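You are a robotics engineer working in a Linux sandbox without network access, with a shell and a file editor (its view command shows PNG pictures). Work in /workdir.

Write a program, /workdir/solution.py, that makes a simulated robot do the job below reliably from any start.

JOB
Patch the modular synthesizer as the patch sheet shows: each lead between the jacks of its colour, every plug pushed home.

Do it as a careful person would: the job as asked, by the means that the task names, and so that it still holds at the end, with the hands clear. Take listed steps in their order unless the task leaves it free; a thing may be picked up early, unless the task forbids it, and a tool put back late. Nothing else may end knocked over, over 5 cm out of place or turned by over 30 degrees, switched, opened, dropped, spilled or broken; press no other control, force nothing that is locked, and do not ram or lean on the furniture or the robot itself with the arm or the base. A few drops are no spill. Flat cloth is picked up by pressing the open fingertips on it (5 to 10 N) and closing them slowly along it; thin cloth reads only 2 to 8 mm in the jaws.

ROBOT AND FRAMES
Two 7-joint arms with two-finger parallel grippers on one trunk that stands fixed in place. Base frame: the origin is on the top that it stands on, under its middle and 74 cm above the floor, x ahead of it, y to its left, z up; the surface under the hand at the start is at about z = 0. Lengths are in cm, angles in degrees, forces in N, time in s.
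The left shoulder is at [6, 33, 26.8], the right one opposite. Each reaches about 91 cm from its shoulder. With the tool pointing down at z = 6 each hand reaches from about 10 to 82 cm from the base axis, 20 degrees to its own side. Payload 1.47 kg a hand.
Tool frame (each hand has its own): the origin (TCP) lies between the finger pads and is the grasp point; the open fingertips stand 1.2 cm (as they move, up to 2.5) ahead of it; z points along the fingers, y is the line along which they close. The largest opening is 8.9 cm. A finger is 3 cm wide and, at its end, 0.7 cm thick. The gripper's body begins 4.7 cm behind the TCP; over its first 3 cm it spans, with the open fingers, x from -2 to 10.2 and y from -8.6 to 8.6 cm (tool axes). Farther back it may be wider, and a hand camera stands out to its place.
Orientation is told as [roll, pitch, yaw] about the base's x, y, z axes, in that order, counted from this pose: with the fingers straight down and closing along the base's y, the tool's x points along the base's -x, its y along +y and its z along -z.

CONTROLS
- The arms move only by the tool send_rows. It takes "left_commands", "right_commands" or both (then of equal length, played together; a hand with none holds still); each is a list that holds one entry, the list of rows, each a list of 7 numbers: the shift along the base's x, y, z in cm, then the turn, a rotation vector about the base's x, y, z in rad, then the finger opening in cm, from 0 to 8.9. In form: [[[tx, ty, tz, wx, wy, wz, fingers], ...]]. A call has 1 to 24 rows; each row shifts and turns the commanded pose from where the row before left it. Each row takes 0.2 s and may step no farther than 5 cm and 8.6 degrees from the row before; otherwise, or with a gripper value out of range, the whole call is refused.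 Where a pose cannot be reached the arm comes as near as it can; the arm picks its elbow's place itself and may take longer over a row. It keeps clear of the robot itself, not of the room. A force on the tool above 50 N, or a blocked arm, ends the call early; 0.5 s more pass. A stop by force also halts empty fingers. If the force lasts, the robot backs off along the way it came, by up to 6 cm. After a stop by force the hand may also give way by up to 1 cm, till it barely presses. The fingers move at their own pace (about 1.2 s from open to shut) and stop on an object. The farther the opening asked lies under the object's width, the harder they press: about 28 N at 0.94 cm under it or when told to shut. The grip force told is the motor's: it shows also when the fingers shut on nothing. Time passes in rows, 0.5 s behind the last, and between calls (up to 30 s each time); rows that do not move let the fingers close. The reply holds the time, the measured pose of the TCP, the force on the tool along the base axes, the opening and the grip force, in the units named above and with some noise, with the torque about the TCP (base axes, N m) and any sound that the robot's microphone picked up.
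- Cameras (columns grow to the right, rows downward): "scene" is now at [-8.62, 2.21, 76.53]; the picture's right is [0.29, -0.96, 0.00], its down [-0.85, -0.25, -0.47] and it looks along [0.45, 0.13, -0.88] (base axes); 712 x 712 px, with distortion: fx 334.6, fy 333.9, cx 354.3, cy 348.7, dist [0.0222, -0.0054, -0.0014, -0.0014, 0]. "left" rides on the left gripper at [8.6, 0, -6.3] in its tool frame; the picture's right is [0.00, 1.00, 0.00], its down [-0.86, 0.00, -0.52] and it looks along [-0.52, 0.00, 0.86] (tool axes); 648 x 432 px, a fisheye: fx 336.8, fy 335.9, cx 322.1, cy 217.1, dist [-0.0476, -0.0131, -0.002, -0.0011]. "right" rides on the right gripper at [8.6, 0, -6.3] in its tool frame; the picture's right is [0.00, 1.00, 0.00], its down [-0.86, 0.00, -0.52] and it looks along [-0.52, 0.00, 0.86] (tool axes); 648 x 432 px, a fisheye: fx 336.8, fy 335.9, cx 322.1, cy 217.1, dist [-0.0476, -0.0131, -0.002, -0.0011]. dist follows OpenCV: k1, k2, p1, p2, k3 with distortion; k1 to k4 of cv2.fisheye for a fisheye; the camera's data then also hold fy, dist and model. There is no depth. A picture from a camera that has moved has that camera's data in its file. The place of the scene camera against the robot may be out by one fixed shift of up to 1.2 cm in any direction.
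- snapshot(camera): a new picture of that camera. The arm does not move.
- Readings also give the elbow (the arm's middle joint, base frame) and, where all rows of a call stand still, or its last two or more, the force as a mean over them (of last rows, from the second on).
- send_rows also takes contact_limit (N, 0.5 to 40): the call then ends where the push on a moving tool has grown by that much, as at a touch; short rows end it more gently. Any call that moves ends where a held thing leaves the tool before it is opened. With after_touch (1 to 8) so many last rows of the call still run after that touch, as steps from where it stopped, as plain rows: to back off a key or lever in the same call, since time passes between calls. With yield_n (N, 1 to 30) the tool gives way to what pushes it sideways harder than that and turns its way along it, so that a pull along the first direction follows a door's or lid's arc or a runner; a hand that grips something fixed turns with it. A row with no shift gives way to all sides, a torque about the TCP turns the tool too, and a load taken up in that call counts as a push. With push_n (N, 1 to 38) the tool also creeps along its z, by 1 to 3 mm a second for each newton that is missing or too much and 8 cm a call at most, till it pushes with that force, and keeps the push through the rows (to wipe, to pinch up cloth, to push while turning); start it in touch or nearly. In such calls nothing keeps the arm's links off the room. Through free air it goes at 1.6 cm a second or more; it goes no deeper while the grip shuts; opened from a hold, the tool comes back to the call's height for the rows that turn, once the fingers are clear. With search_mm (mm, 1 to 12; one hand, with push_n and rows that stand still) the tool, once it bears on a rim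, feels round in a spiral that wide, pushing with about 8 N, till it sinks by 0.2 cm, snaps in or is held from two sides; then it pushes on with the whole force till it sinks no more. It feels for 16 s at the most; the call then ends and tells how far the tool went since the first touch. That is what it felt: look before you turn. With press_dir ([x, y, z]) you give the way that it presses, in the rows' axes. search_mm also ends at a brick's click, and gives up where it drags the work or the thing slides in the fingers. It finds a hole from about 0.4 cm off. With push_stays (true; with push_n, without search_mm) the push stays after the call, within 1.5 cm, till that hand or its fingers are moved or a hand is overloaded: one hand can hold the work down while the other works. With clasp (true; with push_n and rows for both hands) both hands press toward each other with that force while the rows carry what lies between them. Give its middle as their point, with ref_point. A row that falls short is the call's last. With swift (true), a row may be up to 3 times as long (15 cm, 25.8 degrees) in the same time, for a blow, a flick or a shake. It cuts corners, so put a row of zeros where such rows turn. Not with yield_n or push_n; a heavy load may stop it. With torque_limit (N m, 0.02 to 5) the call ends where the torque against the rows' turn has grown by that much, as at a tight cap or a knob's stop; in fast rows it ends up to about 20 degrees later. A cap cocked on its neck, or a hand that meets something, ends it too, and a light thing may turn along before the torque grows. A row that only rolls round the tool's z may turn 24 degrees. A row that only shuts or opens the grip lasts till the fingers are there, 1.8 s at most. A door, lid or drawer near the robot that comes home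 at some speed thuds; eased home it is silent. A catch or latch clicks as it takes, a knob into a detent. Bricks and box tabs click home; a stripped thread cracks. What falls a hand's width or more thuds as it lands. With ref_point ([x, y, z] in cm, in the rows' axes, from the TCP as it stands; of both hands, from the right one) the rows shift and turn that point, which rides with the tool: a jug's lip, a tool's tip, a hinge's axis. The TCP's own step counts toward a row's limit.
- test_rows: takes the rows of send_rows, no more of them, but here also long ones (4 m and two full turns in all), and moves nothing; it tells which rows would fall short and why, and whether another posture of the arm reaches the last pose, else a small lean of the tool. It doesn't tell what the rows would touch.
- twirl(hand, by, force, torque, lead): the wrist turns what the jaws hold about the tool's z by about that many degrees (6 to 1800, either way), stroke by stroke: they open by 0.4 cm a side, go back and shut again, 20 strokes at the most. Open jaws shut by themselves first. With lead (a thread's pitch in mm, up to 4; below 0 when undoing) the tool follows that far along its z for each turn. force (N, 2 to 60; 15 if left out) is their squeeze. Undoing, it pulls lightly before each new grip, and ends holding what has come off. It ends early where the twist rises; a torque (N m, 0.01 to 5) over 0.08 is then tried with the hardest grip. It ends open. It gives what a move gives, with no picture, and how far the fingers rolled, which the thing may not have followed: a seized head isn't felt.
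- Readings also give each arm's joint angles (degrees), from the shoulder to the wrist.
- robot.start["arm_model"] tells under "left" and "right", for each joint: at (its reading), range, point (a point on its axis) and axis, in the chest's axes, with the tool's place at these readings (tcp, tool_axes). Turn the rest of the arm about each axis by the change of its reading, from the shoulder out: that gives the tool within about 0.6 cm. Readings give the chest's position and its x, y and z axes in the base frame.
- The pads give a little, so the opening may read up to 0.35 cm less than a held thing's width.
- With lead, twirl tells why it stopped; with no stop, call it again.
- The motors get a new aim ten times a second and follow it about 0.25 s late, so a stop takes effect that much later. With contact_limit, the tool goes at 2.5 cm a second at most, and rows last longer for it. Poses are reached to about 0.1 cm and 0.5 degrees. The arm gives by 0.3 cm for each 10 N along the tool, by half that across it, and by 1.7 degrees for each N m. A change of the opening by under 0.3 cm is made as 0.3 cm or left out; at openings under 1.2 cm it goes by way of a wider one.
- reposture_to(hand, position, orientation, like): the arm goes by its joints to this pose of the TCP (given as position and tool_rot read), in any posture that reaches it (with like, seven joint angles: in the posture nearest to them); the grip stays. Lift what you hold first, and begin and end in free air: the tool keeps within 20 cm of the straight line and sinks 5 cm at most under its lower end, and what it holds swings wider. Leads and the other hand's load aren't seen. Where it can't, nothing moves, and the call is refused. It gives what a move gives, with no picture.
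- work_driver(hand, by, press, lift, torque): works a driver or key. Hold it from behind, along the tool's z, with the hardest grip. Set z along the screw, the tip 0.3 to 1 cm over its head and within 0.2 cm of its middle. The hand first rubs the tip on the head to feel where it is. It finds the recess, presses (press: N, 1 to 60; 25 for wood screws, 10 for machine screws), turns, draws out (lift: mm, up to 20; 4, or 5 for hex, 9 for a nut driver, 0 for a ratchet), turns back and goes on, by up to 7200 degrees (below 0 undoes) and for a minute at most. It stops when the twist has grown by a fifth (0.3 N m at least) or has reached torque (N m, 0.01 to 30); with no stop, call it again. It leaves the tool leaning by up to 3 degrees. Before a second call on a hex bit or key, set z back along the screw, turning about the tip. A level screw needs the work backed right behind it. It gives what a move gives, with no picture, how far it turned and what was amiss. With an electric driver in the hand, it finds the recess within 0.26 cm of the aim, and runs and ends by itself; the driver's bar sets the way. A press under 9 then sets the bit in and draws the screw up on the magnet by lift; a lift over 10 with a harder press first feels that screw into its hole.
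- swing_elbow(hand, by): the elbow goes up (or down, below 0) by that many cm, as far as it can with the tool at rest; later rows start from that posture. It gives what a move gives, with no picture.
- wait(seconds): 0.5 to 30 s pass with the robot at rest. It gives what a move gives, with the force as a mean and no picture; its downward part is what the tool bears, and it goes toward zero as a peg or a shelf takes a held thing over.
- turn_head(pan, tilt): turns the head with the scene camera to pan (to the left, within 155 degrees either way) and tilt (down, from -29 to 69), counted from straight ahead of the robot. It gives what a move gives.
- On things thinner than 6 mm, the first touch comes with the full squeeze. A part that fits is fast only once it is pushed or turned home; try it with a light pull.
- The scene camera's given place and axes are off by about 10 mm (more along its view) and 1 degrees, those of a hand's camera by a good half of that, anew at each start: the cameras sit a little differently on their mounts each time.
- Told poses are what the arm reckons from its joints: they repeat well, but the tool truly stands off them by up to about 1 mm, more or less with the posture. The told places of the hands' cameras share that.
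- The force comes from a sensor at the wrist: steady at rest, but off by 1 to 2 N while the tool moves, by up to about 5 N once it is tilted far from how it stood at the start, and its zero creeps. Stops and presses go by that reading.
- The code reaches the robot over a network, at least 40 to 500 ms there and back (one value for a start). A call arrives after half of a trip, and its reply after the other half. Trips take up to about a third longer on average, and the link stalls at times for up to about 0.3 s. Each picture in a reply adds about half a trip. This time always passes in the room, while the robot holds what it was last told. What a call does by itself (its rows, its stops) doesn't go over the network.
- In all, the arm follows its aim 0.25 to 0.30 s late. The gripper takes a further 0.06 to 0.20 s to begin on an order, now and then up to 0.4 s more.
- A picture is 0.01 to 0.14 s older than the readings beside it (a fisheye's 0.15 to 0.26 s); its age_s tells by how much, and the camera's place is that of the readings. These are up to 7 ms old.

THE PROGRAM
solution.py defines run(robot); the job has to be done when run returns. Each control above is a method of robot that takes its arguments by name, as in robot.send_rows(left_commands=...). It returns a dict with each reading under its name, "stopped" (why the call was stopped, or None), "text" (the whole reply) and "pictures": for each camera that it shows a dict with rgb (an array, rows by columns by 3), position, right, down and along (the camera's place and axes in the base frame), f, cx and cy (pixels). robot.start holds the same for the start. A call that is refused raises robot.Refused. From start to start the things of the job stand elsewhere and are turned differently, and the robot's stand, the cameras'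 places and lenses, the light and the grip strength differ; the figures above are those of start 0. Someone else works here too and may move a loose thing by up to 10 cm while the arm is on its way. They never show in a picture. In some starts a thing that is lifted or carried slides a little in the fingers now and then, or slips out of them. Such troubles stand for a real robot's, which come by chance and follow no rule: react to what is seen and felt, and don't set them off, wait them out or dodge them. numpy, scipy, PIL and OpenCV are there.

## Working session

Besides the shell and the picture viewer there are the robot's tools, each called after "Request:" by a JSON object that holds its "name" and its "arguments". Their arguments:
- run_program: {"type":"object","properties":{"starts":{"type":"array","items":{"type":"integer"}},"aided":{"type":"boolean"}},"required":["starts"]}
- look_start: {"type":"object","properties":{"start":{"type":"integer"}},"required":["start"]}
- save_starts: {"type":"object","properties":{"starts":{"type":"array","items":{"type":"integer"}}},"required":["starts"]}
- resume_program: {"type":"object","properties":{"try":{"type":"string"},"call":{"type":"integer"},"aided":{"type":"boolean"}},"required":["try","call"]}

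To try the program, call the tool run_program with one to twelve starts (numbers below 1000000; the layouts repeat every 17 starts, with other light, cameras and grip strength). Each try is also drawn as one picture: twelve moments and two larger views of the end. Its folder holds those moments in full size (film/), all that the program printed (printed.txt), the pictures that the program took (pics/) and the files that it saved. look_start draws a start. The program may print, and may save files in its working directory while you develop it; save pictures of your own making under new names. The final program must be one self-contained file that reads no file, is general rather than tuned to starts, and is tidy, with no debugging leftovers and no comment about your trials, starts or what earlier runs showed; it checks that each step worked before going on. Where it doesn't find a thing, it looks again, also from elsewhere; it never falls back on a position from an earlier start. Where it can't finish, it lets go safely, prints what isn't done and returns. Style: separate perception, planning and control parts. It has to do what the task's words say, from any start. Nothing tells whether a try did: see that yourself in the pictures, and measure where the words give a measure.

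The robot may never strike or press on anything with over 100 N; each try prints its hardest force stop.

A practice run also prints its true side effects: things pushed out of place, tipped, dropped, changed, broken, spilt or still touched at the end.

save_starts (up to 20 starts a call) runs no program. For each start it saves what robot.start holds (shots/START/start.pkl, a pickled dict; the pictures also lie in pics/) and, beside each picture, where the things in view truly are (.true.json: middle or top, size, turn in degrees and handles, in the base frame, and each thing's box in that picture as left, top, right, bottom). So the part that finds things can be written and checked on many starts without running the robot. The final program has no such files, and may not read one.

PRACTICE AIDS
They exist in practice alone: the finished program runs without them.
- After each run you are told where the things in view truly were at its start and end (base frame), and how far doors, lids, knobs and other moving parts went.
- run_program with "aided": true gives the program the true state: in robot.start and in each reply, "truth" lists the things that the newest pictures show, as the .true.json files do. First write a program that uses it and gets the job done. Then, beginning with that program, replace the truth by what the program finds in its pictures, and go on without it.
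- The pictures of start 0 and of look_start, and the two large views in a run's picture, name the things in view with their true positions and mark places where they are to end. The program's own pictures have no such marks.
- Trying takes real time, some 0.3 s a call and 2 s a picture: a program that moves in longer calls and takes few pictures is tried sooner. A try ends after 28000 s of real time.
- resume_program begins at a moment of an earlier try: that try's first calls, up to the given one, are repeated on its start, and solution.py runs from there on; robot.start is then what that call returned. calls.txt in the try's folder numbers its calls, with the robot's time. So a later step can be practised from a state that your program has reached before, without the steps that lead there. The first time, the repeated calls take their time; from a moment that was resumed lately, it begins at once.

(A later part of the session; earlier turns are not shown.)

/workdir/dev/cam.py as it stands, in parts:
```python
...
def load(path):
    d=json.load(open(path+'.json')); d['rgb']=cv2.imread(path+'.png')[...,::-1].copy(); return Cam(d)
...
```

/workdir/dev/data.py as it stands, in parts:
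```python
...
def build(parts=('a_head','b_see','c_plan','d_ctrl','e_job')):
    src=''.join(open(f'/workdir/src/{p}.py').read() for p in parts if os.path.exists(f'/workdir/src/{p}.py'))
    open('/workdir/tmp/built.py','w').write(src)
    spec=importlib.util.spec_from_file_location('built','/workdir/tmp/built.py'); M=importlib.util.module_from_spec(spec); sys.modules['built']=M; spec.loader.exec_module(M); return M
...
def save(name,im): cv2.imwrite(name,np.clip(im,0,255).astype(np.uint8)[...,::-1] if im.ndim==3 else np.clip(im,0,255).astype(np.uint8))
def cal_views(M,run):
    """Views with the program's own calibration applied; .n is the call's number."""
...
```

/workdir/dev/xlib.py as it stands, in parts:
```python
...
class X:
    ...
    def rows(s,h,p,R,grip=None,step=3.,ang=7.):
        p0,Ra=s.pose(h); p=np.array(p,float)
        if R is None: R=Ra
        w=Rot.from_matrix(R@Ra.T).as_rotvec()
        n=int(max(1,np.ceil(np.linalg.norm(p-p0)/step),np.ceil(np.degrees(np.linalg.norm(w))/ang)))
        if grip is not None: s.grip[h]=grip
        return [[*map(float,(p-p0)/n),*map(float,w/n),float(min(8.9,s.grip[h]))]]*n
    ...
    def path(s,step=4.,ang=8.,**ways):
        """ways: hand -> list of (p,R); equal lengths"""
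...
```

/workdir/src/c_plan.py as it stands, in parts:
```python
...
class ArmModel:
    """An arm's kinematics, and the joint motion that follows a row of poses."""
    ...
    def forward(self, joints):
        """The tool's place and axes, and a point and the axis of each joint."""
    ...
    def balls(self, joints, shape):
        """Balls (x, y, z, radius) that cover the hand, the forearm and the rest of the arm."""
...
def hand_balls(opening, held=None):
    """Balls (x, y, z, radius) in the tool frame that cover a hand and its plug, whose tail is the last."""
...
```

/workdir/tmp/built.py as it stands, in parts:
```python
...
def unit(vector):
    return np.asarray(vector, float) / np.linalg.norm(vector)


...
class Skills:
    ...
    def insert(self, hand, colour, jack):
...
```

Request:
{"name": "run_program", "arguments": {"starts": [2,18,27,30,40,50], "aided": true}}

```text
start 2: the program ran to its end; ended at 638 s after 386 calls; force stops 0; side effects: synth green lead is still touched; picture: runs/016_start2/film.png
truly, at the start (base frame, cm): red patch lead middle [25.4, 65.5, 0.8]; red plug middle [15.6, 67.5, 1.1], turned -90.0 degrees; red plug middle [15.6, 63.5, 1.1], turned -90.0 degrees; yellow patch lead middle [25.4, 57.5, 0.8]; yellow plug middle [15.6, 59.5, 1.1], turned -90.0 degrees; yellow plug middle [15.6, 55.5, 1.1], turned -90.0 degrees; green patch lead middle [22.5, 6.6, 0.8]; green plug middle [12.7, 8.2, 1.1], turned -87.0 degrees; green plug middle [12.9, 4.2, 1.1], turned -87.0 degrees; blue patch lead middle [22.9, -1.4, 0.8]; blue plug middle [13.1, 0.2, 1.1], turned -87.0 degrees; blue plug middle [13.3, -3.8, 1.1], turned -87.0 degrees; purple patch lead middle [23.3, -9.3, 0.8]; purple plug middle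 [13.5, -7.8, 1.1], turned -87.0 degrees; purple plug middle [13.6, -11.8, 1.1], turned -87.0 degrees; teal t-shirt middle [27.2, 83.2, 4.8], its own corners (two of the hem, then the upper outer ends) [[28.1, 73.8, 0.7], [25.3, 84.2, 0.6], [40.2, 75.1, 1.6], [21.3, 76.3, 0.5]], the middle of its top edge [30.5, 94.2, 0.9], 12% lying open
truly, at the end (base frame, cm): red patch lead middle [13.7, 42.3, 7.7]; red plug middle [16.0, 35.0, 6.4], turned -28.0 degrees; red plug middle [19.4, 46.3, 6.4], turned 95.0 degrees; yellow patch lead middle [15.6, 38.0, 7.4]; yellow plug middle [15.5, 46.1, 6.4], turned 107.0 degrees; yellow plug middle [20.3, 29.6, 6.4], turned -94.0 degrees; green patch lead middle [16.5, 31.4, 12.6]; green plug middle [20.0, 35.2, 6.5], turned -109.0 degrees; green plug middle [20.5, 24.1, 6.4], turned 77.0 degrees; blue patch lead middle [14.6, 22.9, 7.4]; blue plug middle [20.8, 18.5, 6.4], turned 79.0 degrees; blue plug middle [16.3, 29.4, 6.4], turned -169.0 degrees; purple patch lead middle [13.1, 20.4, 6.5]; purple plug middle [16.8, 18.3, 6.4], turned 79.0 degrees; purple plug middle [16.6, 23.9, 6.4], turned -176.0 degrees; teal t-shirt middle [27.2, 83.2, 4.8], its own corners (two of the hem, then the upper outer ends) [[28.1, 73.8, 0.7], [25.3, 84.2, 0.6], [40.2, 75.1, 1.6], [21.3, 76.3, 0.5]], the middle of its top edge [30.5, 94.2, 0.9], 12% lying open
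Mishap: the red plug did not snap in
Not done: the purple lead is not patched.
cpu 39.1 t 637.7

start 18: the program ran to its end; ended at 1900 s after 1221 calls; force stops 0; side effects: none; picture: runs/016_start18/film.png
truly, at the start (base frame, cm): red patch lead middle [26.5, 65.7, 0.8]; red plug middle [16.6, 67.4, 1.1], turned -88.0 degrees; red plug middle [16.8, 63.4, 1.1], turned -88.0 degrees; yellow patch lead middle [26.8, 57.8, 0.8]; yellow plug middle [17.0, 59.4, 1.1], turned -88.0 degrees; yellow plug middle [17.1, 55.4, 1.1], turned -88.0 degrees; green patch lead middle [24.5, 6.1, 0.8]; green plug middle [14.6, 7.5, 1.1], turned -87.0 degrees; green plug middle [14.8, 3.5, 1.1], turned -87.0 degrees; blue patch lead middle [24.8, -1.9, 0.8]; blue plug middle [15.0, -0.5, 1.1], turned -87.0 degrees; blue plug middle [15.3, -4.5, 1.1], turned -87.0 degrees; purple patch lead middle [25.3, -9.9, 0.8]; purple plug middle [15.5, -8.4, 1.1], turned -87.0 degrees; purple plug middle [15.7, -12.4, 1.1], turned -87.0 degrees; teal t-shirt middle [27.2, 83.2, 4.8], its own corners (two of the hem, then the upper outer ends) [[28.1, 73.8, 0.7], [25.3, 84.2, 0.6], [40.2, 75.1, 1.6], [21.3, 76.3, 0.5]], the middle of its top edge [30.5, 94.2, 0.9], 12% lying open
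truly, at the end (base frame, cm): red patch lead middle [17.9, 3.1, 4.5]; red plug middle [16.9, -0.8, 2.1], turned -2.0 degrees; red plug middle [22.6, 5.5, 2.0], turned 70.0 degrees; yellow patch lead middle [14.2, 1.7, 2.4]; yellow plug middle [19.4, 4.8, 1.9], turned 85.0 degrees; yellow plug middle [18.4, 2.5, 1.3], turned -112.0 degrees; green patch lead middle [24.4, 6.2, 0.7]; green plug middle [14.6, 7.6, 1.1], turned -86.0 degrees; green plug middle [14.9, 5.5, 1.1], turned -99.0 degrees; blue patch lead middle [19.7, 1.9, 2.0]; blue plug middle [16.9, 0.7, 1.1], turned -89.0 degrees; blue plug middle [24.8, -2.2, 1.3], turned 137.0 degrees; purple patch lead middle [22.0, 4.2, 1.6]; purple plug middle [27.7, 2.1, 1.3], turned 13.0 degrees; purple plug middle [19.3, 7.6, 1.4], turned -127.0 degrees; teal t-shirt middle [27.2, 83.2, 4.8], its own corners (two of the hem, then the upper outer ends) [[28.1, 73.8, 0.7], [25.3, 84.2, 0.6], [40.2, 75.1, 1.6], [21.3, 76.3, 0.5]], the middle of its top edge [30.5, 94.2, 0.9], 12% lying open
Mishap: the jacks do not show where they were
Mishap: the pin did not find its jack
Mishap: the pin did not find its jack
Mishap: the free purple plug does not show hanging still
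Mishap: the pin did not find its jack
Mishap: the right hand missed the purple plug
Mishap: the free purple plug does not show hanging still
Mishap: the pin did not find its jack
Mishap: the pin did not find its jack
Mishap: the pin did not find its jack
Mishap: the free blue plug does not show hanging still
Mishap: the plug slipped out of the right hand
Mishap: the right hand missed the blue plug
Mishap: the right hand cannot get at the free blue plug
Mishap: the free blue plug does not show hanging still
Mishap: the pin did not find its jack
Mishap: the free yellow plug does not show hanging still
Mishap: the free yellow plug does not show hanging still
Mishap: the free yellow plug does not show hanging still
Mishap: the yellow plug does not sit well in the right hand
Mishap: the free yellow plug does not show hanging still
Mishap: the free yellow plug does not show hanging still
Mishap: the jacks do not show where they were
Mishap: the pin did not find its jack
Mishap: the pin did not find its jack
Mishap: the free red plug does not show hanging still
Mishap: the red plug does not sit well in the right hand
Mishap: the green lead was not found
Mishap: the green lead was not found
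Mishap: the green lead was not found
Mishap: the green lead was not found
Mishap: the green lead was not found
Mishap: the green lead was not found
Mishap: the green lead was not found
Mishap: the green lead was not found
Mishap: the green lead was not found
Mishap: the green lead was not found
Mishap: the green lead was not found
Mishap: the green lead was not found
Not done: the purple lead is not patched.
Not done: the blue lead is not patched.
Not done: the yellow lead is not patched.
Not done: the red lead is not patched.
Not done: the green lead is not patched.
cpu 259.8 t 1900.2

start 27: the program ran to its end; ended at 730 s after 438 calls; force stops 1, the hardest at 50 N; side effects: none; picture: runs/016_start27/film.png
truly, at the start (base frame, cm): red patch lead middle [35.4, 65.4, 0.8]; red plug middle [25.7, 67.5, 1.1], turned -90.0 degrees; red plug middle [25.7, 63.5, 1.1], turned -90.0 degrees; yellow patch lead middle [35.4, 57.5, 0.8]; yellow plug middle [25.7, 59.5, 1.1], turned -90.0 degrees; yellow plug middle [25.7, 55.5, 1.1], turned -90.0 degrees; green patch lead middle [35.4, 6.5, 0.8]; green plug middle [25.7, 8.5, 1.1], turned -90.0 degrees; green plug middle [25.7, 4.5, 1.1], turned -90.0 degrees; blue patch lead middle [35.4, -1.5, 0.8]; blue plug middle [25.6, 0.5, 1.1], turned -90.0 degrees; blue plug middle [25.6, -3.5, 1.1], turned -90.0 degrees; purple patch lead middle [35.4, -9.5, 0.8]; purple plug middle [25.6, -7.5, 1.1], turned -90.0 degrees; purple plug middle [25.6, -11.5, 1.1], turned -90.0 degrees; wide lead tray middle [33.0, -1.5, 0.5], turned -90.0 degrees
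truly, at the end (base frame, cm): red plug middle [25.7, 32.6, 6.4], turned -45.0 degrees; yellow patch lead middle [24.1, 34.5, 7.9]; yellow plug middle [29.6, 27.0, 6.4], turned -100.0 degrees; green patch lead middle [30.3, 1.4, 1.4]; green plug middle [32.8, 5.6, 1.1], turned 174.0 degrees; green plug middle [28.6, -5.3, 1.1], turned 64.0 degrees; blue patch lead middle [23.7, 20.8, 6.9]; blue plug middle [29.4, 15.9, 6.4], turned 74.0 degrees; blue plug middle [25.6, 27.1, 6.4], turned -176.0 degrees; purple patch lead middle [22.1, 18.7, 6.5]; purple plug middle [25.4, 16.0, 6.4], turned 73.0 degrees; orange polishing cloth middle [36.1, -28.5, 1.7], its own corners [[29.6, -22.3, 0.1], [27.1, -29.9, 0.6], [44.2, -30.6, 0.1], [40.6, -19.4, 0.1]], 26% lying open; teal t-shirt middle [37.3, 83.2, 4.8], its own corners (two of the hem, then the upper outer ends) [[38.1, 73.8, 0.7], [35.4, 84.2, 0.6], [50.2, 75.1, 1.6], [31.3, 76.3, 0.5]], the middle of its top edge [40.5, 94.2, 0.9], 12% lying open; narrow lead tray middle [33.0, 61.5, 0.5], turned -90.0 degrees; t-shirt basket middle [39.5, 84.0, 4.3], turned 0.0 degrees
Mishap: the right hand cannot get at the free green plug
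Mishap: the right hand cannot get at the free green plug
Mishap: the green plug did not snap in
Mishap: stopped in row 2 (right hand): the force on the tool passed its limit at 50 N (the readings are from after the stop); the commanded pose is now the measured one
Mishap: the green plug does not sit well in the right hand
Mishap: the right hand did not get where it should
Not done: the green lead is not patched.
cpu 54.1 t 730.4

start 30: the program ran to its end; ended at 599 s after 370 calls; force stops 0; side effects: synth red lead is still touched; picture: runs/016_start30/film.png
truly, at the start (base frame, cm): red patch lead middle [25.4, 60.5, 0.8]; red plug middle [15.7, 62.5, 1.1], turned -90.0 degrees; red plug middle [15.7, 58.5, 1.1], turned -90.0 degrees; yellow patch lead middle [25.4, 52.5, 0.8]; yellow plug middle [15.7, 54.5, 1.1], turned -90.0 degrees; yellow plug middle [15.7, 50.5, 1.1], turned -90.0 degrees; green patch lead middle [25.4, 1.5, 0.8]; green plug middle [15.7, 3.5, 1.1], turned -90.0 degrees; green plug middle [15.6, -0.5, 1.1], turned -90.0 degrees; blue patch lead middle [25.4, -6.5, 0.8]; blue plug middle [15.6, -4.5, 1.1], turned -90.0 degrees; blue plug middle [15.6, -8.5, 1.1], turned -90.0 degrees; purple patch lead middle [25.4, -14.5, 0.8]; purple plug middle [15.6, -12.5, 1.1], turned -90.0 degrees; purple plug middle [15.6, -16.5, 1.1], turned -90.0 degrees; teal t-shirt middle [27.3, 78.2, 4.8], its own corners (two of the hem, then the upper outer ends) [[28.1, 68.8, 0.7], [25.4, 79.2, 0.6], [40.2, 70.1, 1.6], [21.3, 71.3, 0.5]], the middle of its top edge [30.5, 89.2, 0.9], 12% lying open
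truly, at the end (base frame, cm): red patch lead middle [15.9, 37.7, 7.5]; red plug middle [17.5, 30.2, 6.4], turned -49.0 degrees; red plug middle [21.1, 41.5, 6.4], turned 105.0 degrees; yellow patch lead middle [17.3, 33.5, 8.3]; yellow plug middle [17.1, 41.3, 6.4], turned 105.0 degrees; yellow plug middle [21.6, 24.8, 6.4], turned -48.0 degrees; green patch lead middle [17.1, 26.2, 10.6]; green plug middle [21.5, 30.3, 6.4], turned -97.0 degrees; green plug middle [21.8, 19.2, 6.4], turned 74.0 degrees; blue patch lead middle [16.1, 18.3, 7.1]; blue plug middle [22.0, 13.7, 6.4], turned 76.0 degrees; blue plug middle [17.6, 24.7, 6.5], turned -174.0 degrees; purple patch lead middle [14.6, 16.2, 6.4]; purple plug middle [18.0, 13.6, 6.4], turned 76.0 degrees; purple plug middle [17.8, 19.1, 6.5], turned -175.0 degrees; teal t-shirt middle [27.3, 78.2, 4.8], its own corners (two of the hem, then the upper outer ends) [[28.1, 68.8, 0.7], [25.4, 79.2, 0.6], [40.2, 70.1, 1.6], [21.3, 71.3, 0.5]], the middle of its top edge [30.5, 89.2, 0.9], 12% lying open
Mishap: the free yellow plug does not show hanging still
Mishap: the pin did not find its jack
Mishap: the right hand did not get where it should
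cpu 40.5 t 598.5

start 40: the program ran to its end; ended at 499 s after 308 calls; force stops 0; side effects: synth red lead is still touched; synth green lead is still touched; picture: runs/016_start40/film.png
truly, at the start (base frame, cm): red patch lead middle [27.0, 65.7, 0.8]; red plug middle [17.2, 67.4, 1.1], turned -88.0 degrees; red plug middle [17.3, 63.4, 1.1], turned -88.0 degrees; yellow patch lead middle [27.2, 57.8, 0.8]; yellow plug middle [17.4, 59.4, 1.1], turned -88.0 degrees; yellow plug middle [17.6, 55.4, 1.1], turned -88.0 degrees; green patch lead middle [25.4, 6.5, 0.8]; green plug middle [15.6, 8.5, 1.1], turned -90.0 degrees; green plug middle [15.6, 4.5, 1.1], turned -90.0 degrees; blue patch lead middle [25.4, -1.5, 0.8]; blue plug middle [15.6, 0.5, 1.1], turned -90.0 degrees; blue plug middle [15.6, -3.5, 1.1], turned -90.0 degrees; purple patch lead middle [25.4, -9.5, 0.8]; purple plug middle [15.6, -7.5, 1.1], turned -90.0 degrees; purple plug middle [15.6, -11.5, 1.1], turned -90.0 degrees; teal t-shirt middle [27.2, 83.2, 4.8], its own corners (two of the hem, then the upper outer ends) [[28.1, 73.8, 0.7], [25.3, 84.2, 0.6], [40.2, 75.1, 1.6], [21.3, 76.3, 0.5]], the middle of its top edge [30.5, 94.2, 0.9], 12% lying open
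truly, at the end (base frame, cm): red patch lead middle [14.3, 40.3, 9.4]; red plug middle [16.9, 33.3, 6.4], turned -19.0 degrees; red plug middle [20.6, 44.5, 6.5], turned 106.0 degrees; yellow patch lead middle [16.9, 36.1, 8.1]; yellow plug middle [16.6, 44.4, 6.5], turned 105.0 degrees; yellow plug middle [21.0, 27.9, 6.4], turned -95.0 degrees; green patch lead middle [16.9, 29.3, 12.1]; green plug middle [20.9, 33.4, 6.5], turned -99.0 degrees; green plug middle [21.2, 22.3, 6.4], turned 76.0 degrees; blue patch lead middle [15.6, 22.5, 8.9]; blue plug middle [21.3, 16.8, 6.4], turned 76.0 degrees; blue plug middle [17.0, 27.8, 6.4], turned -176.0 degrees; purple patch lead middle [13.8, 19.2, 6.4]; purple plug middle [17.3, 16.7, 6.4], turned 78.0 degrees; purple plug middle [17.2, 22.2, 6.4], turned -176.0 degrees; teal t-shirt middle [27.2, 83.2, 4.8], its own corners (two of the hem, then the upper outer ends) [[28.1, 73.8, 0.7], [25.3, 84.2, 0.6], [40.2, 75.1, 1.6], [21.3, 76.3, 0.5]], the middle of its top edge [30.5, 94.2, 0.9], 12% lying open
Mishap: the right hand did not get where it should
cpu 37.9 t 499.1

start 50: the program ran to its end; ended at 627 s after 317 calls; force stops 0; side effects: none; picture: runs/016_start50/film.png
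truly, at the start (base frame, cm): red patch lead middle [30.4, 60.5, 0.8]; red plug middle [20.6, 62.5, 1.1], turned -90.0 degrees; red plug middle [20.6, 58.5, 1.1], turned -90.0 degrees; yellow patch lead middle [30.4, 52.5, 0.8]; yellow plug middle [20.6, 54.5, 1.1], turned -90.0 degrees; yellow plug middle [20.6, 50.5, 1.1], turned -90.0 degrees; green patch lead middle [31.7, -1.2, 0.8]; green plug middle [22.5, 2.6, 1.1], turned -100.0 degrees; green plug middle [21.8, -1.4, 1.1], turned -100.0 degrees; blue patch lead middle [30.3, -9.0, 0.8]; blue plug middle [21.1, -5.3, 1.1], turned -100.0 degrees; blue plug middle [20.4, -9.3, 1.1], turned -100.0 degrees; purple patch lead middle [28.9, -16.9, 0.8]; purple plug middle [19.6, -13.2, 1.1], turned -100.0 degrees; purple plug middle [18.9, -17.1, 1.1], turned -100.0 degrees; teal t-shirt middle [32.2, 78.2, 4.8], its own corners (two of the hem, then the upper outer ends) [[33.1, 68.8, 0.7], [30.3, 79.2, 0.6], [45.2, 70.1, 1.6], [26.3, 71.3, 0.5]], the middle of its top edge [35.5, 89.2, 0.9], 12% lying open
truly, at the end (base frame, cm): red patch lead middle [21.1, 37.3, 9.6]; red plug middle [23.2, 30.2, 6.4], turned -31.0 degrees; red plug middle [28.3, 40.8, 6.5], turned 105.0 degrees; yellow patch lead middle [25.0, 32.5, 8.6]; yellow plug middle [24.3, 41.2, 6.5], turned 106.0 degrees; yellow plug middle [26.6, 24.2, 6.4], turned -46.0 degrees; green patch lead middle [21.8, 25.0, 8.4]; green plug middle [27.1, 29.7, 6.4], turned -63.0 degrees; green plug middle [26.0, 18.7, 6.4], turned 75.0 degrees; blue patch lead middle [20.1, 18.3, 7.2]; blue plug middle [25.5, 13.2, 6.4], turned 76.0 degrees; blue plug middle [22.6, 24.6, 6.4], turned -176.0 degrees; purple patch lead middle [18.2, 16.1, 6.5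]; purple plug middle [21.5, 13.6, 6.4], turned 89.0 degrees; purple plug middle [22.1, 19.1, 6.4], turned -174.0 degrees; teal t-shirt middle [32.2, 78.2, 4.8], its own corners (two of the hem, then the upper outer ends) [[33.1, 68.8, 0.7], [30.3, 79.2, 0.6], [45.2, 70.1, 1.6], [26.3, 71.3, 0.5]], the middle of its top edge [35.5, 89.2, 0.9], 12% lying open
Mishap: the free yellow plug does not show hanging still
Mishap: the free green plug does not show hanging still
Mishap: the right hand did not get where it should
cpu 35.8 t 627.0
```

View /workdir/runs/016_start40/film.png

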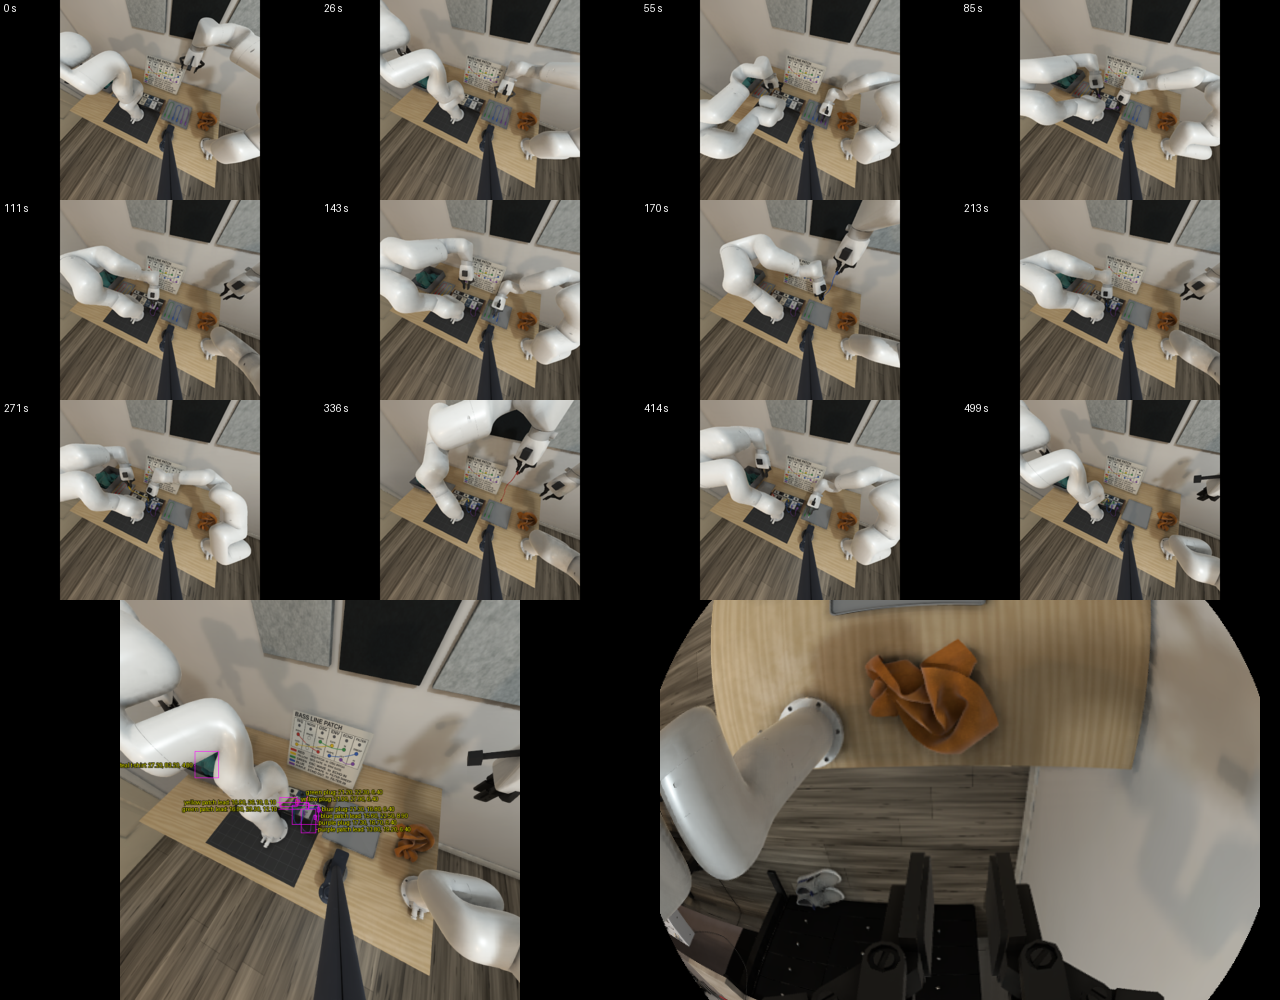

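```bash
cd /workdir; ls runs/016_start40/film; python - <<'E'
import pickle,glob,numpy as np
for f in sorted(glob.glob('runs/016*/log.pkl')):
    log=pickle.load(open(f,'rb'))
    for i,(n,kw,d) in enumerate(log):
        if 'refused' in d: print(f[5:-8],i,n,'REFUSED',d['refused'][:200]); continue
        for l in d.get('text','').split('\n'):
            if ('out of reach' in l or 'would meet' in l) and n!='swing_elbow': print(f[5:-8],i,'/',len(log),n,l[:230]); h=l.split()[0]; print('     ',d.get(h+'_position'),d.get(h+'_tool_rot'),d.get(h+'_joint angles'))
    d=[x for x in log if 'left_position' in x[2]][-1][2]; print(f[5:-8],'END',d['left_position'],d['right_position'])
E
```

```text
00_0s.png
01_26s.png
02_55s.png
03_85s.png
04_111s.png
05_143s.png
06_170s.png
07_213s.png
08_271s.png
09_336s.png
10_414s.png
11_499s.png
016_start18 10 / 1222 send_rows right hand out of reach, approached as far as the arm can: row 12 (row 12: the arm would meet the other arm; short by 1.9 cm and 7.0 degrees)
      [22.19, 22.95, 18.77] [0.2, 8.9, -75.3] [61.1, 18.3, 12.6, 102.9, 0.7, 51.5, -32.2]
016_start18 12 / 1222 send_rows right hand out of reach, approached as far as the arm can: row 4 (row 4: the arm would meet the other arm; short by 0.1 cm and 4.0 degrees)
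      [22.22, 23.26, 18.19] [0.0, 2.2, -94.3] [66.0, 22.9, 9.1, 95.3, -3.6, 59.9, -9.6]
016_start18 END [22.0, 72.0, 39.99] [29.96, -28.02, 40.03]
016_start2 10 / 387 send_rows right hand out of reach, approached as far as the arm can: row 12 (row 12: the arm would meet the other arm; short by 3.6 cm and 8.0 degrees)
      [19.54, 15.35, 18.77] [0.0, 8.6, -75.1] [60.6, 3.7, 12.4, 121.7, 5.1, 47.5, -35.3]
016_start2 12 / 387 send_rows right hand out of reach, approached as far as the arm can: row 2 (row 2: the arm would meet the other arm; short by 0.5 cm and 6.0 degrees)
      [19.57, 15.32, 18.78] [0.1, 8.7, -75.6] [60.6, 3.6, 12.3, 121.8, 5.1, 47.3, -34.8]
016_start2 END [21.92, 72.05, 39.98] [30.02, -27.96, 40.02]
016_start27 8 / 439 send_rows right hand out of reach, approached as far as the arm can: row 5 (row 5: the arm would meet the other arm; short by 0.6 cm and 3.0 degrees)
      [28.61, 19.13, 30.33] [0.0, -19.6, -27.0] [44.9, 25.5, 40.5, 77.7, -34.6, 90.2, -67.2]
016_start27 437 / 439 send_rows right hand out of reach, approached as far as the arm can: row 1 (row 1: the arm would meet the other arm; short by 1.2 cm and 4.0 degrees)
      [25.97, 20.04, 28.21] [-0.1, -2.5, -28.8] [57.8, 18.8, 15.5, 84.4, -7.6, 78.1, -77.0]
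016_start27 END [21.96, 71.92, 40.0] [29.98, -28.03, 39.99]
016_start30 369 / 371 send_rows right hand out of reach, approached as far as the arm can: row 14 (row 14: the arm would meet the other arm; short by 2.2 cm and 1.0 degrees)
      [20.7, 17.33, 26.27] [0.1, 9.5, -71.2] [27.1, 4.9, 45.9, 109.4, 2.3, 59.5, -37.2]
016_start30 END [21.95, 72.0, 39.99] [29.95, -27.95, 40.0]
016_start40 10 / 309 send_rows right hand out of reach, approached as far as the arm can: row 7 (row 7: the arm would meet the other arm; short by 0.6 cm and 7.0 degrees)
      [24.06, 20.98, 18.03] [-0.1, 18.7, -38.1] [48.2, 19.2, 19.3, 104.1, 14.7, 54.0, -83.9]
016_start40 12 / 309 send_rows right hand out of reach, approached as far as the arm can: row 2 (row 2: the arm would meet the other arm; short by 0.1 cm and 6.0 degrees)
      [24.05, 20.98, 18.0] [-0.4, 18.2, -38.6] [48.5, 19.3, 19.1, 103.8, 14.2, 54.2, -83.0]
016_start40 14 / 309 send_rows right hand out of reach, approached as far as the arm can: row 1 (row 1: the arm would meet the other arm; short by 2.9 cm and 0.0 degrees)
      [24.03, 20.95, 18.18] [-0.4, 18.2, -38.6] [48.5, 19.2, 19.2, 103.7, 14.2, 54.4, -83.0]
016_start40 307 / 309 send_rows right hand out of reach, approached as far as the arm can: row 14 (row 14: the arm would meet the other arm; short by 2.5 cm and 1.0 degrees)
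      [20.54, 17.3, 28.12] [-0.3, 9.0, -72.4] [26.3, 4.6, 46.9, 106.4, 2.3, 63.2, -35.6]
016_start40 END [22.07, 71.96, 39.98] [30.02, -28.03, 40.01]
016_start50 315 / 318 send_rows right hand out of reach, approached as far as the arm can: row 21 (row 21: the arm would meet the other arm; short by 0.8 cm and 3.0 degrees)
      [23.78, 16.06, 28.33] [-0.1, -2.6, -33.3] [58.2, 9.4, 14.2, 96.5, -4.9, 75.2, -73.2]
016_start50 316 / 318 send_rows right hand out of reach, approached as far as the arm can: row 1 (row 1: the arm would meet the other arm; short by 1.3 cm and 5.0 degrees)
      [23.78, 16.03, 28.38] [-0.1, -2.6, -33.3] [58.2, 9.3, 14.2, 96.5, -4.9, 75.3, -73.2]
016_start50 END [22.04, 72.02, 40.01] [29.98, -28.01, 39.97]
```

```bash
cd /workdir; cat > tmp/v.py <<'E'
import sys; sys.path.insert(0,'dev'); from data import *
M=build(); t=[]
for run in ('runs/016_start40','runs/016_start2'):
    V,notes,log=cal_views(M,run); ns=sorted(V)[-3:]; print(run,ns,[V[n].cam for n in ns])
    for x in notes:
        if x['name']=='stands_in': print(x['n0'],x['args'][1],x['args'][2].round(1),round(x['out'],2))
    t+=[V[n].rgb for n in ns]
save('tmp/a.png',np.vstack([np.hstack(t[:3]),np.hstack(t[3:6])]))
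E
python tmp/v.py
```

```text
runs/016_start40 [272, 288, 305] ['right', 'left', 'right']
305 yellow [16.6 44.4  5.2] 1.0
305 green [21.2 22.3  5.2] 1.0
305 red [16.9 33.3  5.2] 1.0
305 red [20.6 44.5  5.2] 1.0
305 blue [17.1 27.7  5.2] 0.5
305 green [20.9 33.4  5.2] 1.0
305 purple [17.4 16.6  5.2] 1.0
305 yellow [21.1 27.8  5.2] 1.0
305 blue [21.4 16.7  5.2] 1.0
305 purple [17.2 22.2  5.2] 0.97
runs/016_start2 [343, 367, 385] ['right', 'left', 'left']
385 yellow [15.4 46.1  5.2] 1.0
385 green [20.6 24.1  5.2] 0.81
385 red [16.  35.   5.2] 0.78
385 red [19.4 46.3  5.2] 1.0
385 blue [16.3 29.4  5.2] 1.0
385 green [20.  35.2  5.2] 0.97
385 purple [16.9 18.3  5.2] 0.0
385 yellow [20.3 29.6  5.2] 1.0
385 blue [20.9 18.5  5.2] 0.67
385 purple [16.6 23.9  5.2] 0.06
```

View /workdir/tmp/a.png

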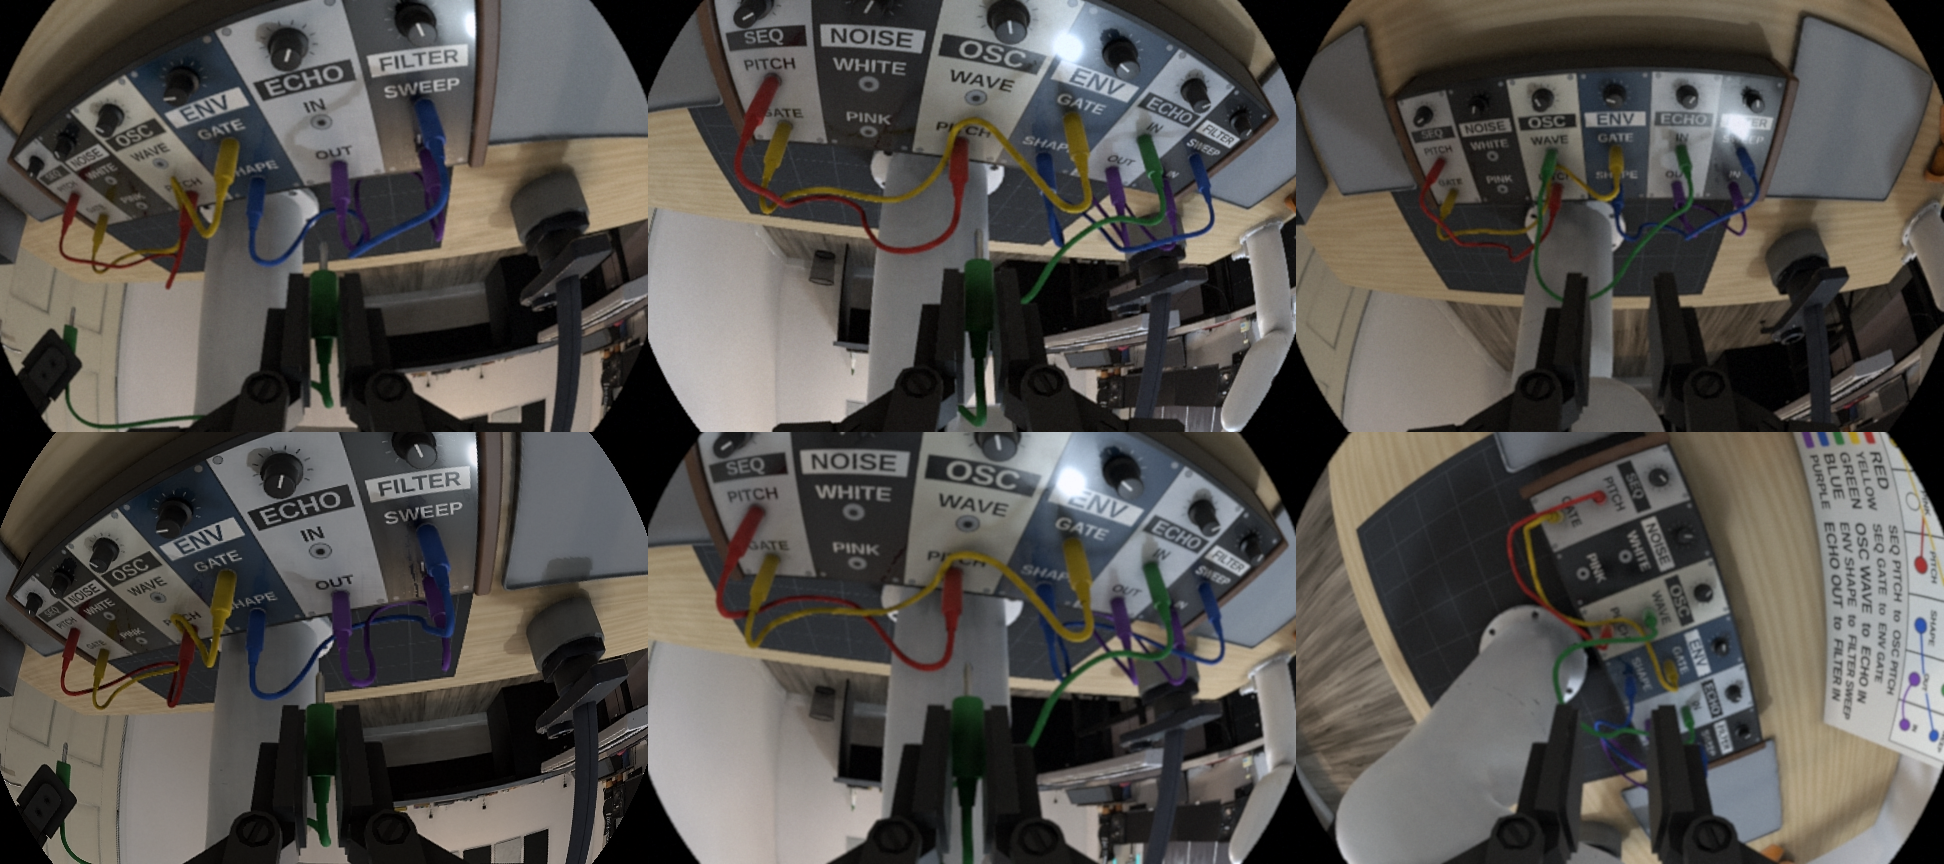

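```bash
cd /workdir; cat > tmp/g.py <<'E'
import sys,glob; sys.path.insert(0,'dev'); from data import *
np.set_printoptions(precision=1,suppress=True,linewidth=250)
M=build(); rows=[]
for run in sorted(glob.glob('runs/01[4-6]*')):
    log=pickle.load(open(f'{run}/log.pkl','rb')); st=log[0][2]; A={h:M.ArmModel(st,h) for h in M.HANDS}; last=None
    for n,(nm,kw,d) in enumerate(log):
        if 'left_position' not in d: continue
        trip='right hand out of reach' in d['text'] and 'other arm' in d['text']
        q={h:np.array(d[h+'_joint angles']) for h in M.HANDS}
        if not trip and last is not None and np.abs(np.r_[q['left'],q['right']]-last).max()<3: continue
        last=np.r_[q['left'],q['right']]
        B=np.vstack(A['right'].balls(q['right'],M.hand_balls(d['right_gripper_width'])))
        _,_,P,X=A['left'].forward(q['left']); sh,el=P[1],P[3]; u=M.unit(el-sh); a=X[1]; a=M.unit(a-u*(a@u)); b=np.cross(u,a)
        L=(B[:,:3]-sh)@np.c_[u,a,b]; dist=np.hypot(L[:,1],L[:,2]); dist=np.hypot(dist,np.maximum(0,np.maximum(-L[:,0],L[:,0]-30)))-B[:,3]
        i=dist.argmin(); rows.append((dist[i],trip,run[5:],n,i,L[i],B[i,3],q['left'][:4]))
rows.sort(key=lambda r:r[0])
for r in rows[:45]+[r for r in rows[45:] if r[1]]: print('%.1f'%r[0],'TRIP' if r[1] else '    ',*r[2:])
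E
python tmp/g.py
```

```text
10.7      016_start18 851 15 [ -1.7  -6.5 -10.7] 1.9 [-38.  -17.3  -9.7 138.2]
11.3      016_start2 260 15 [ -7.1   2.9 -10.7] 1.9 [  4.8 -29.9 -48.8 138.9]
11.4      016_start18 916 15 [ -1.5  -7.3 -11. ] 1.9 [-41.2 -17.4  -6.7 138.4]
11.5      016_start2 277 15 [ -3.4   1.5 -12.8] 1.9 [ -1.9 -27.  -43.3 139. ]
11.5      016_start2 216 15 [ -3.9   3.3 -12.4] 1.9 [  4.8 -29.9 -48.8 138.9]
11.7      016_start18 805 15 [ -1.2  -7.1 -11.5] 1.9 [-38.8 -19.2 -10.4 139.9]
11.7      016_start2 279 15 [ -8.7   0.3 -10.5] 1.9 [ -1.9 -27.  -43.3 139. ]
12.0 TRIP 016_start18 12 33 [ -4.3 -12.    5. ] 1.7 [-66.6  -9.5  -1.   98.9]
12.1      016_start18 5 50 [ 31.7 -14.1  10. ] 5.3 [-66.6  -9.5  -1.   98.9]
12.2      016_start2 283 15 [ -9.3   1.1 -10.5] 1.9 [ -1.9 -27.  -43.3 139. ]
12.2      016_start40 218 15 [ -4.5  -1.3 -13.3] 1.9 [ -2.7 -29.2 -39.1 142.1]
12.2      016_start2 218 15 [ -9.4   3.3 -10. ] 1.9 [  4.8 -29.9 -48.8 138.9]
12.2 TRIP 016_start18 10 39 [  1.3 -12.   -3.9] 0.4 [-66.6  -9.5  -1.   98.9]
12.3 TRIP 016_start40 307 39 [ 10.6 -12.6   2. ] 0.4 [-65.1  -9.4  -2.2  98.9]
12.3      016_start18 807 15 [ -1.2  -8.1 -11.6] 1.9 [-38.  -17.3  -9.7 138.2]
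12.4 TRIP 016_start30 369 39 [  8.7 -12.6   2.1] 0.4 [-64.9  -9.4  -2.6  98.7]
12.4      016_start27 5 50 [ 31.6 -13.9  10.8] 5.3 [-67.8  -9.6   0.1  99. ]
12.5 TRIP 016_start27 437 18 [  8.2 -12.8  -1.5] 0.4 [-52.   -9.6 -13.8  98.5]
12.5 TRIP 016_start27 8 50 [ 28.  -17.4   3.8] 5.3 [-67.8  -9.6   0.1  99. ]
12.6      016_start2 222 15 [-9.9  4.1 -9.7] 1.9 [  4.8 -29.9 -48.8 138.9]
12.6      016_start18 813 15 [ -8.1  -6.6 -10.1] 1.9 [-38.  -17.4  -9.7 138.2]
12.7 TRIP 016_start2 10 39 [  1.1 -12.4   4.1] 0.4 [-66.5  -9.4  -1.2  98.8]
12.8 TRIP 016_start2 12 39 [  1.2 -12.6   4. ] 0.4 [-66.5  -9.4  -1.2  98.8]
12.8      016_start18 872 15 [ -0.8  -8.4 -12.1] 1.9 [-41.2 -17.4  -6.8 138.4]
12.9 TRIP 015_start2 8 18 [  4.6 -12.4   4.8] 0.4 [-66.3  -9.5  -1.5  98.9]
12.9      016_start18 947 15 [ -0.9  -7.4 -12.8] 1.9 [-36.3 -17.4 -11.3 138.1]
13.0 TRIP 016_start50 315 18 [  8.7 -12.3   5.1] 0.4 [-65.3  -9.3  -2.2  98.7]
13.0 TRIP 016_start50 316 18 [  8.7 -12.4   5.2] 0.4 [-65.3  -9.3  -2.2  98.7]
13.0      016_start40 220 15 [ -9.9  -1.4 -11.1] 1.9 [ -2.7 -29.3 -39.1 142.1]
13.1      016_start18 809 15 [ -7.3  -8.3 -10.1] 1.9 [-38.  -17.3  -9.7 138.2]
13.2      016_start27 436 18 [  8.2 -13.5  -1.6] 0.4 [-52.   -9.6 -13.8  98.5]
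13.2      016_start30 273 15 [ -3.9  -8.  -12.2] 1.9 [-16.7 -28.4 -22.8 145.5]
13.2      016_start30 212 15 [ -5.   -5.3 -13.2] 1.9 [ -6.3 -30.8 -31.8 145.1]
13.3      016_start2 292 15 [-11.5   1.2  -9.8] 1.9 [ -1.9 -27.  -43.3 139. ]
13.3 TRIP 016_start40 14 39 [  2.1 -13.4   2.9] 0.4 [-66.2  -9.2  -1.4  98.5]
13.3      016_start18 878 15 [ -8.1  -7.3 -10.6] 1.9 [-41.2 -17.4  -6.7 138.4]
13.4 TRIP 016_start40 12 39 [  1.9 -13.5   2.9] 0.4 [-66.2  -9.2  -1.4  98.5]
13.5 TRIP 016_start40 10 39 [  2.  -13.5   3. ] 0.4 [-66.2  -9.2  -1.4  98.5]
13.5      016_start2 229 15 [-11.6   4.1  -9.3] 1.9 [  4.8 -29.9 -48.8 138.9]
13.6      016_start30 14 36 [  0.8 -14.    6.5] 1.9 [-67.7  -9.8   0.   99.3]
13.6      016_start18 874 15 [ -7.2  -8.6 -10.6] 1.9 [-41.2 -17.4  -6.7 138.4]
13.6      016_start2 248 15 [-12.1   4.1  -8.8] 1.9 [  4.8 -29.9 -48.8 139. ]
13.8      016_start2 256 15 [-12.2   4.1  -8.9] 1.9 [  4.8 -29.9 -48.8 138.9]
13.9      016_start40 228 15 [-11.8  -0.6 -10.5] 1.9 [ -2.7 -29.3 -39.1 142.1]
14.0      014_start5 13 36 [  0.3 -14.9   5.5] 1.9 [-67.3  -9.4  -0.5  98.8]
36.7 TRIP 015_start9 304 51 [ 32.1 -31.6 -29.4] 6.5 [19.4 10.4 35.3 66.4]
37.8 TRIP 015_start9 293 52 [ 33.2 -35.2 -26.7] 6.5 [24.2  8.2 36.2 69. ]
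40.4 TRIP 015_start9 317 52 [ 38.3 -32.1 -33.2] 6.5 [23.1  9.8 30.8 66.7]
```

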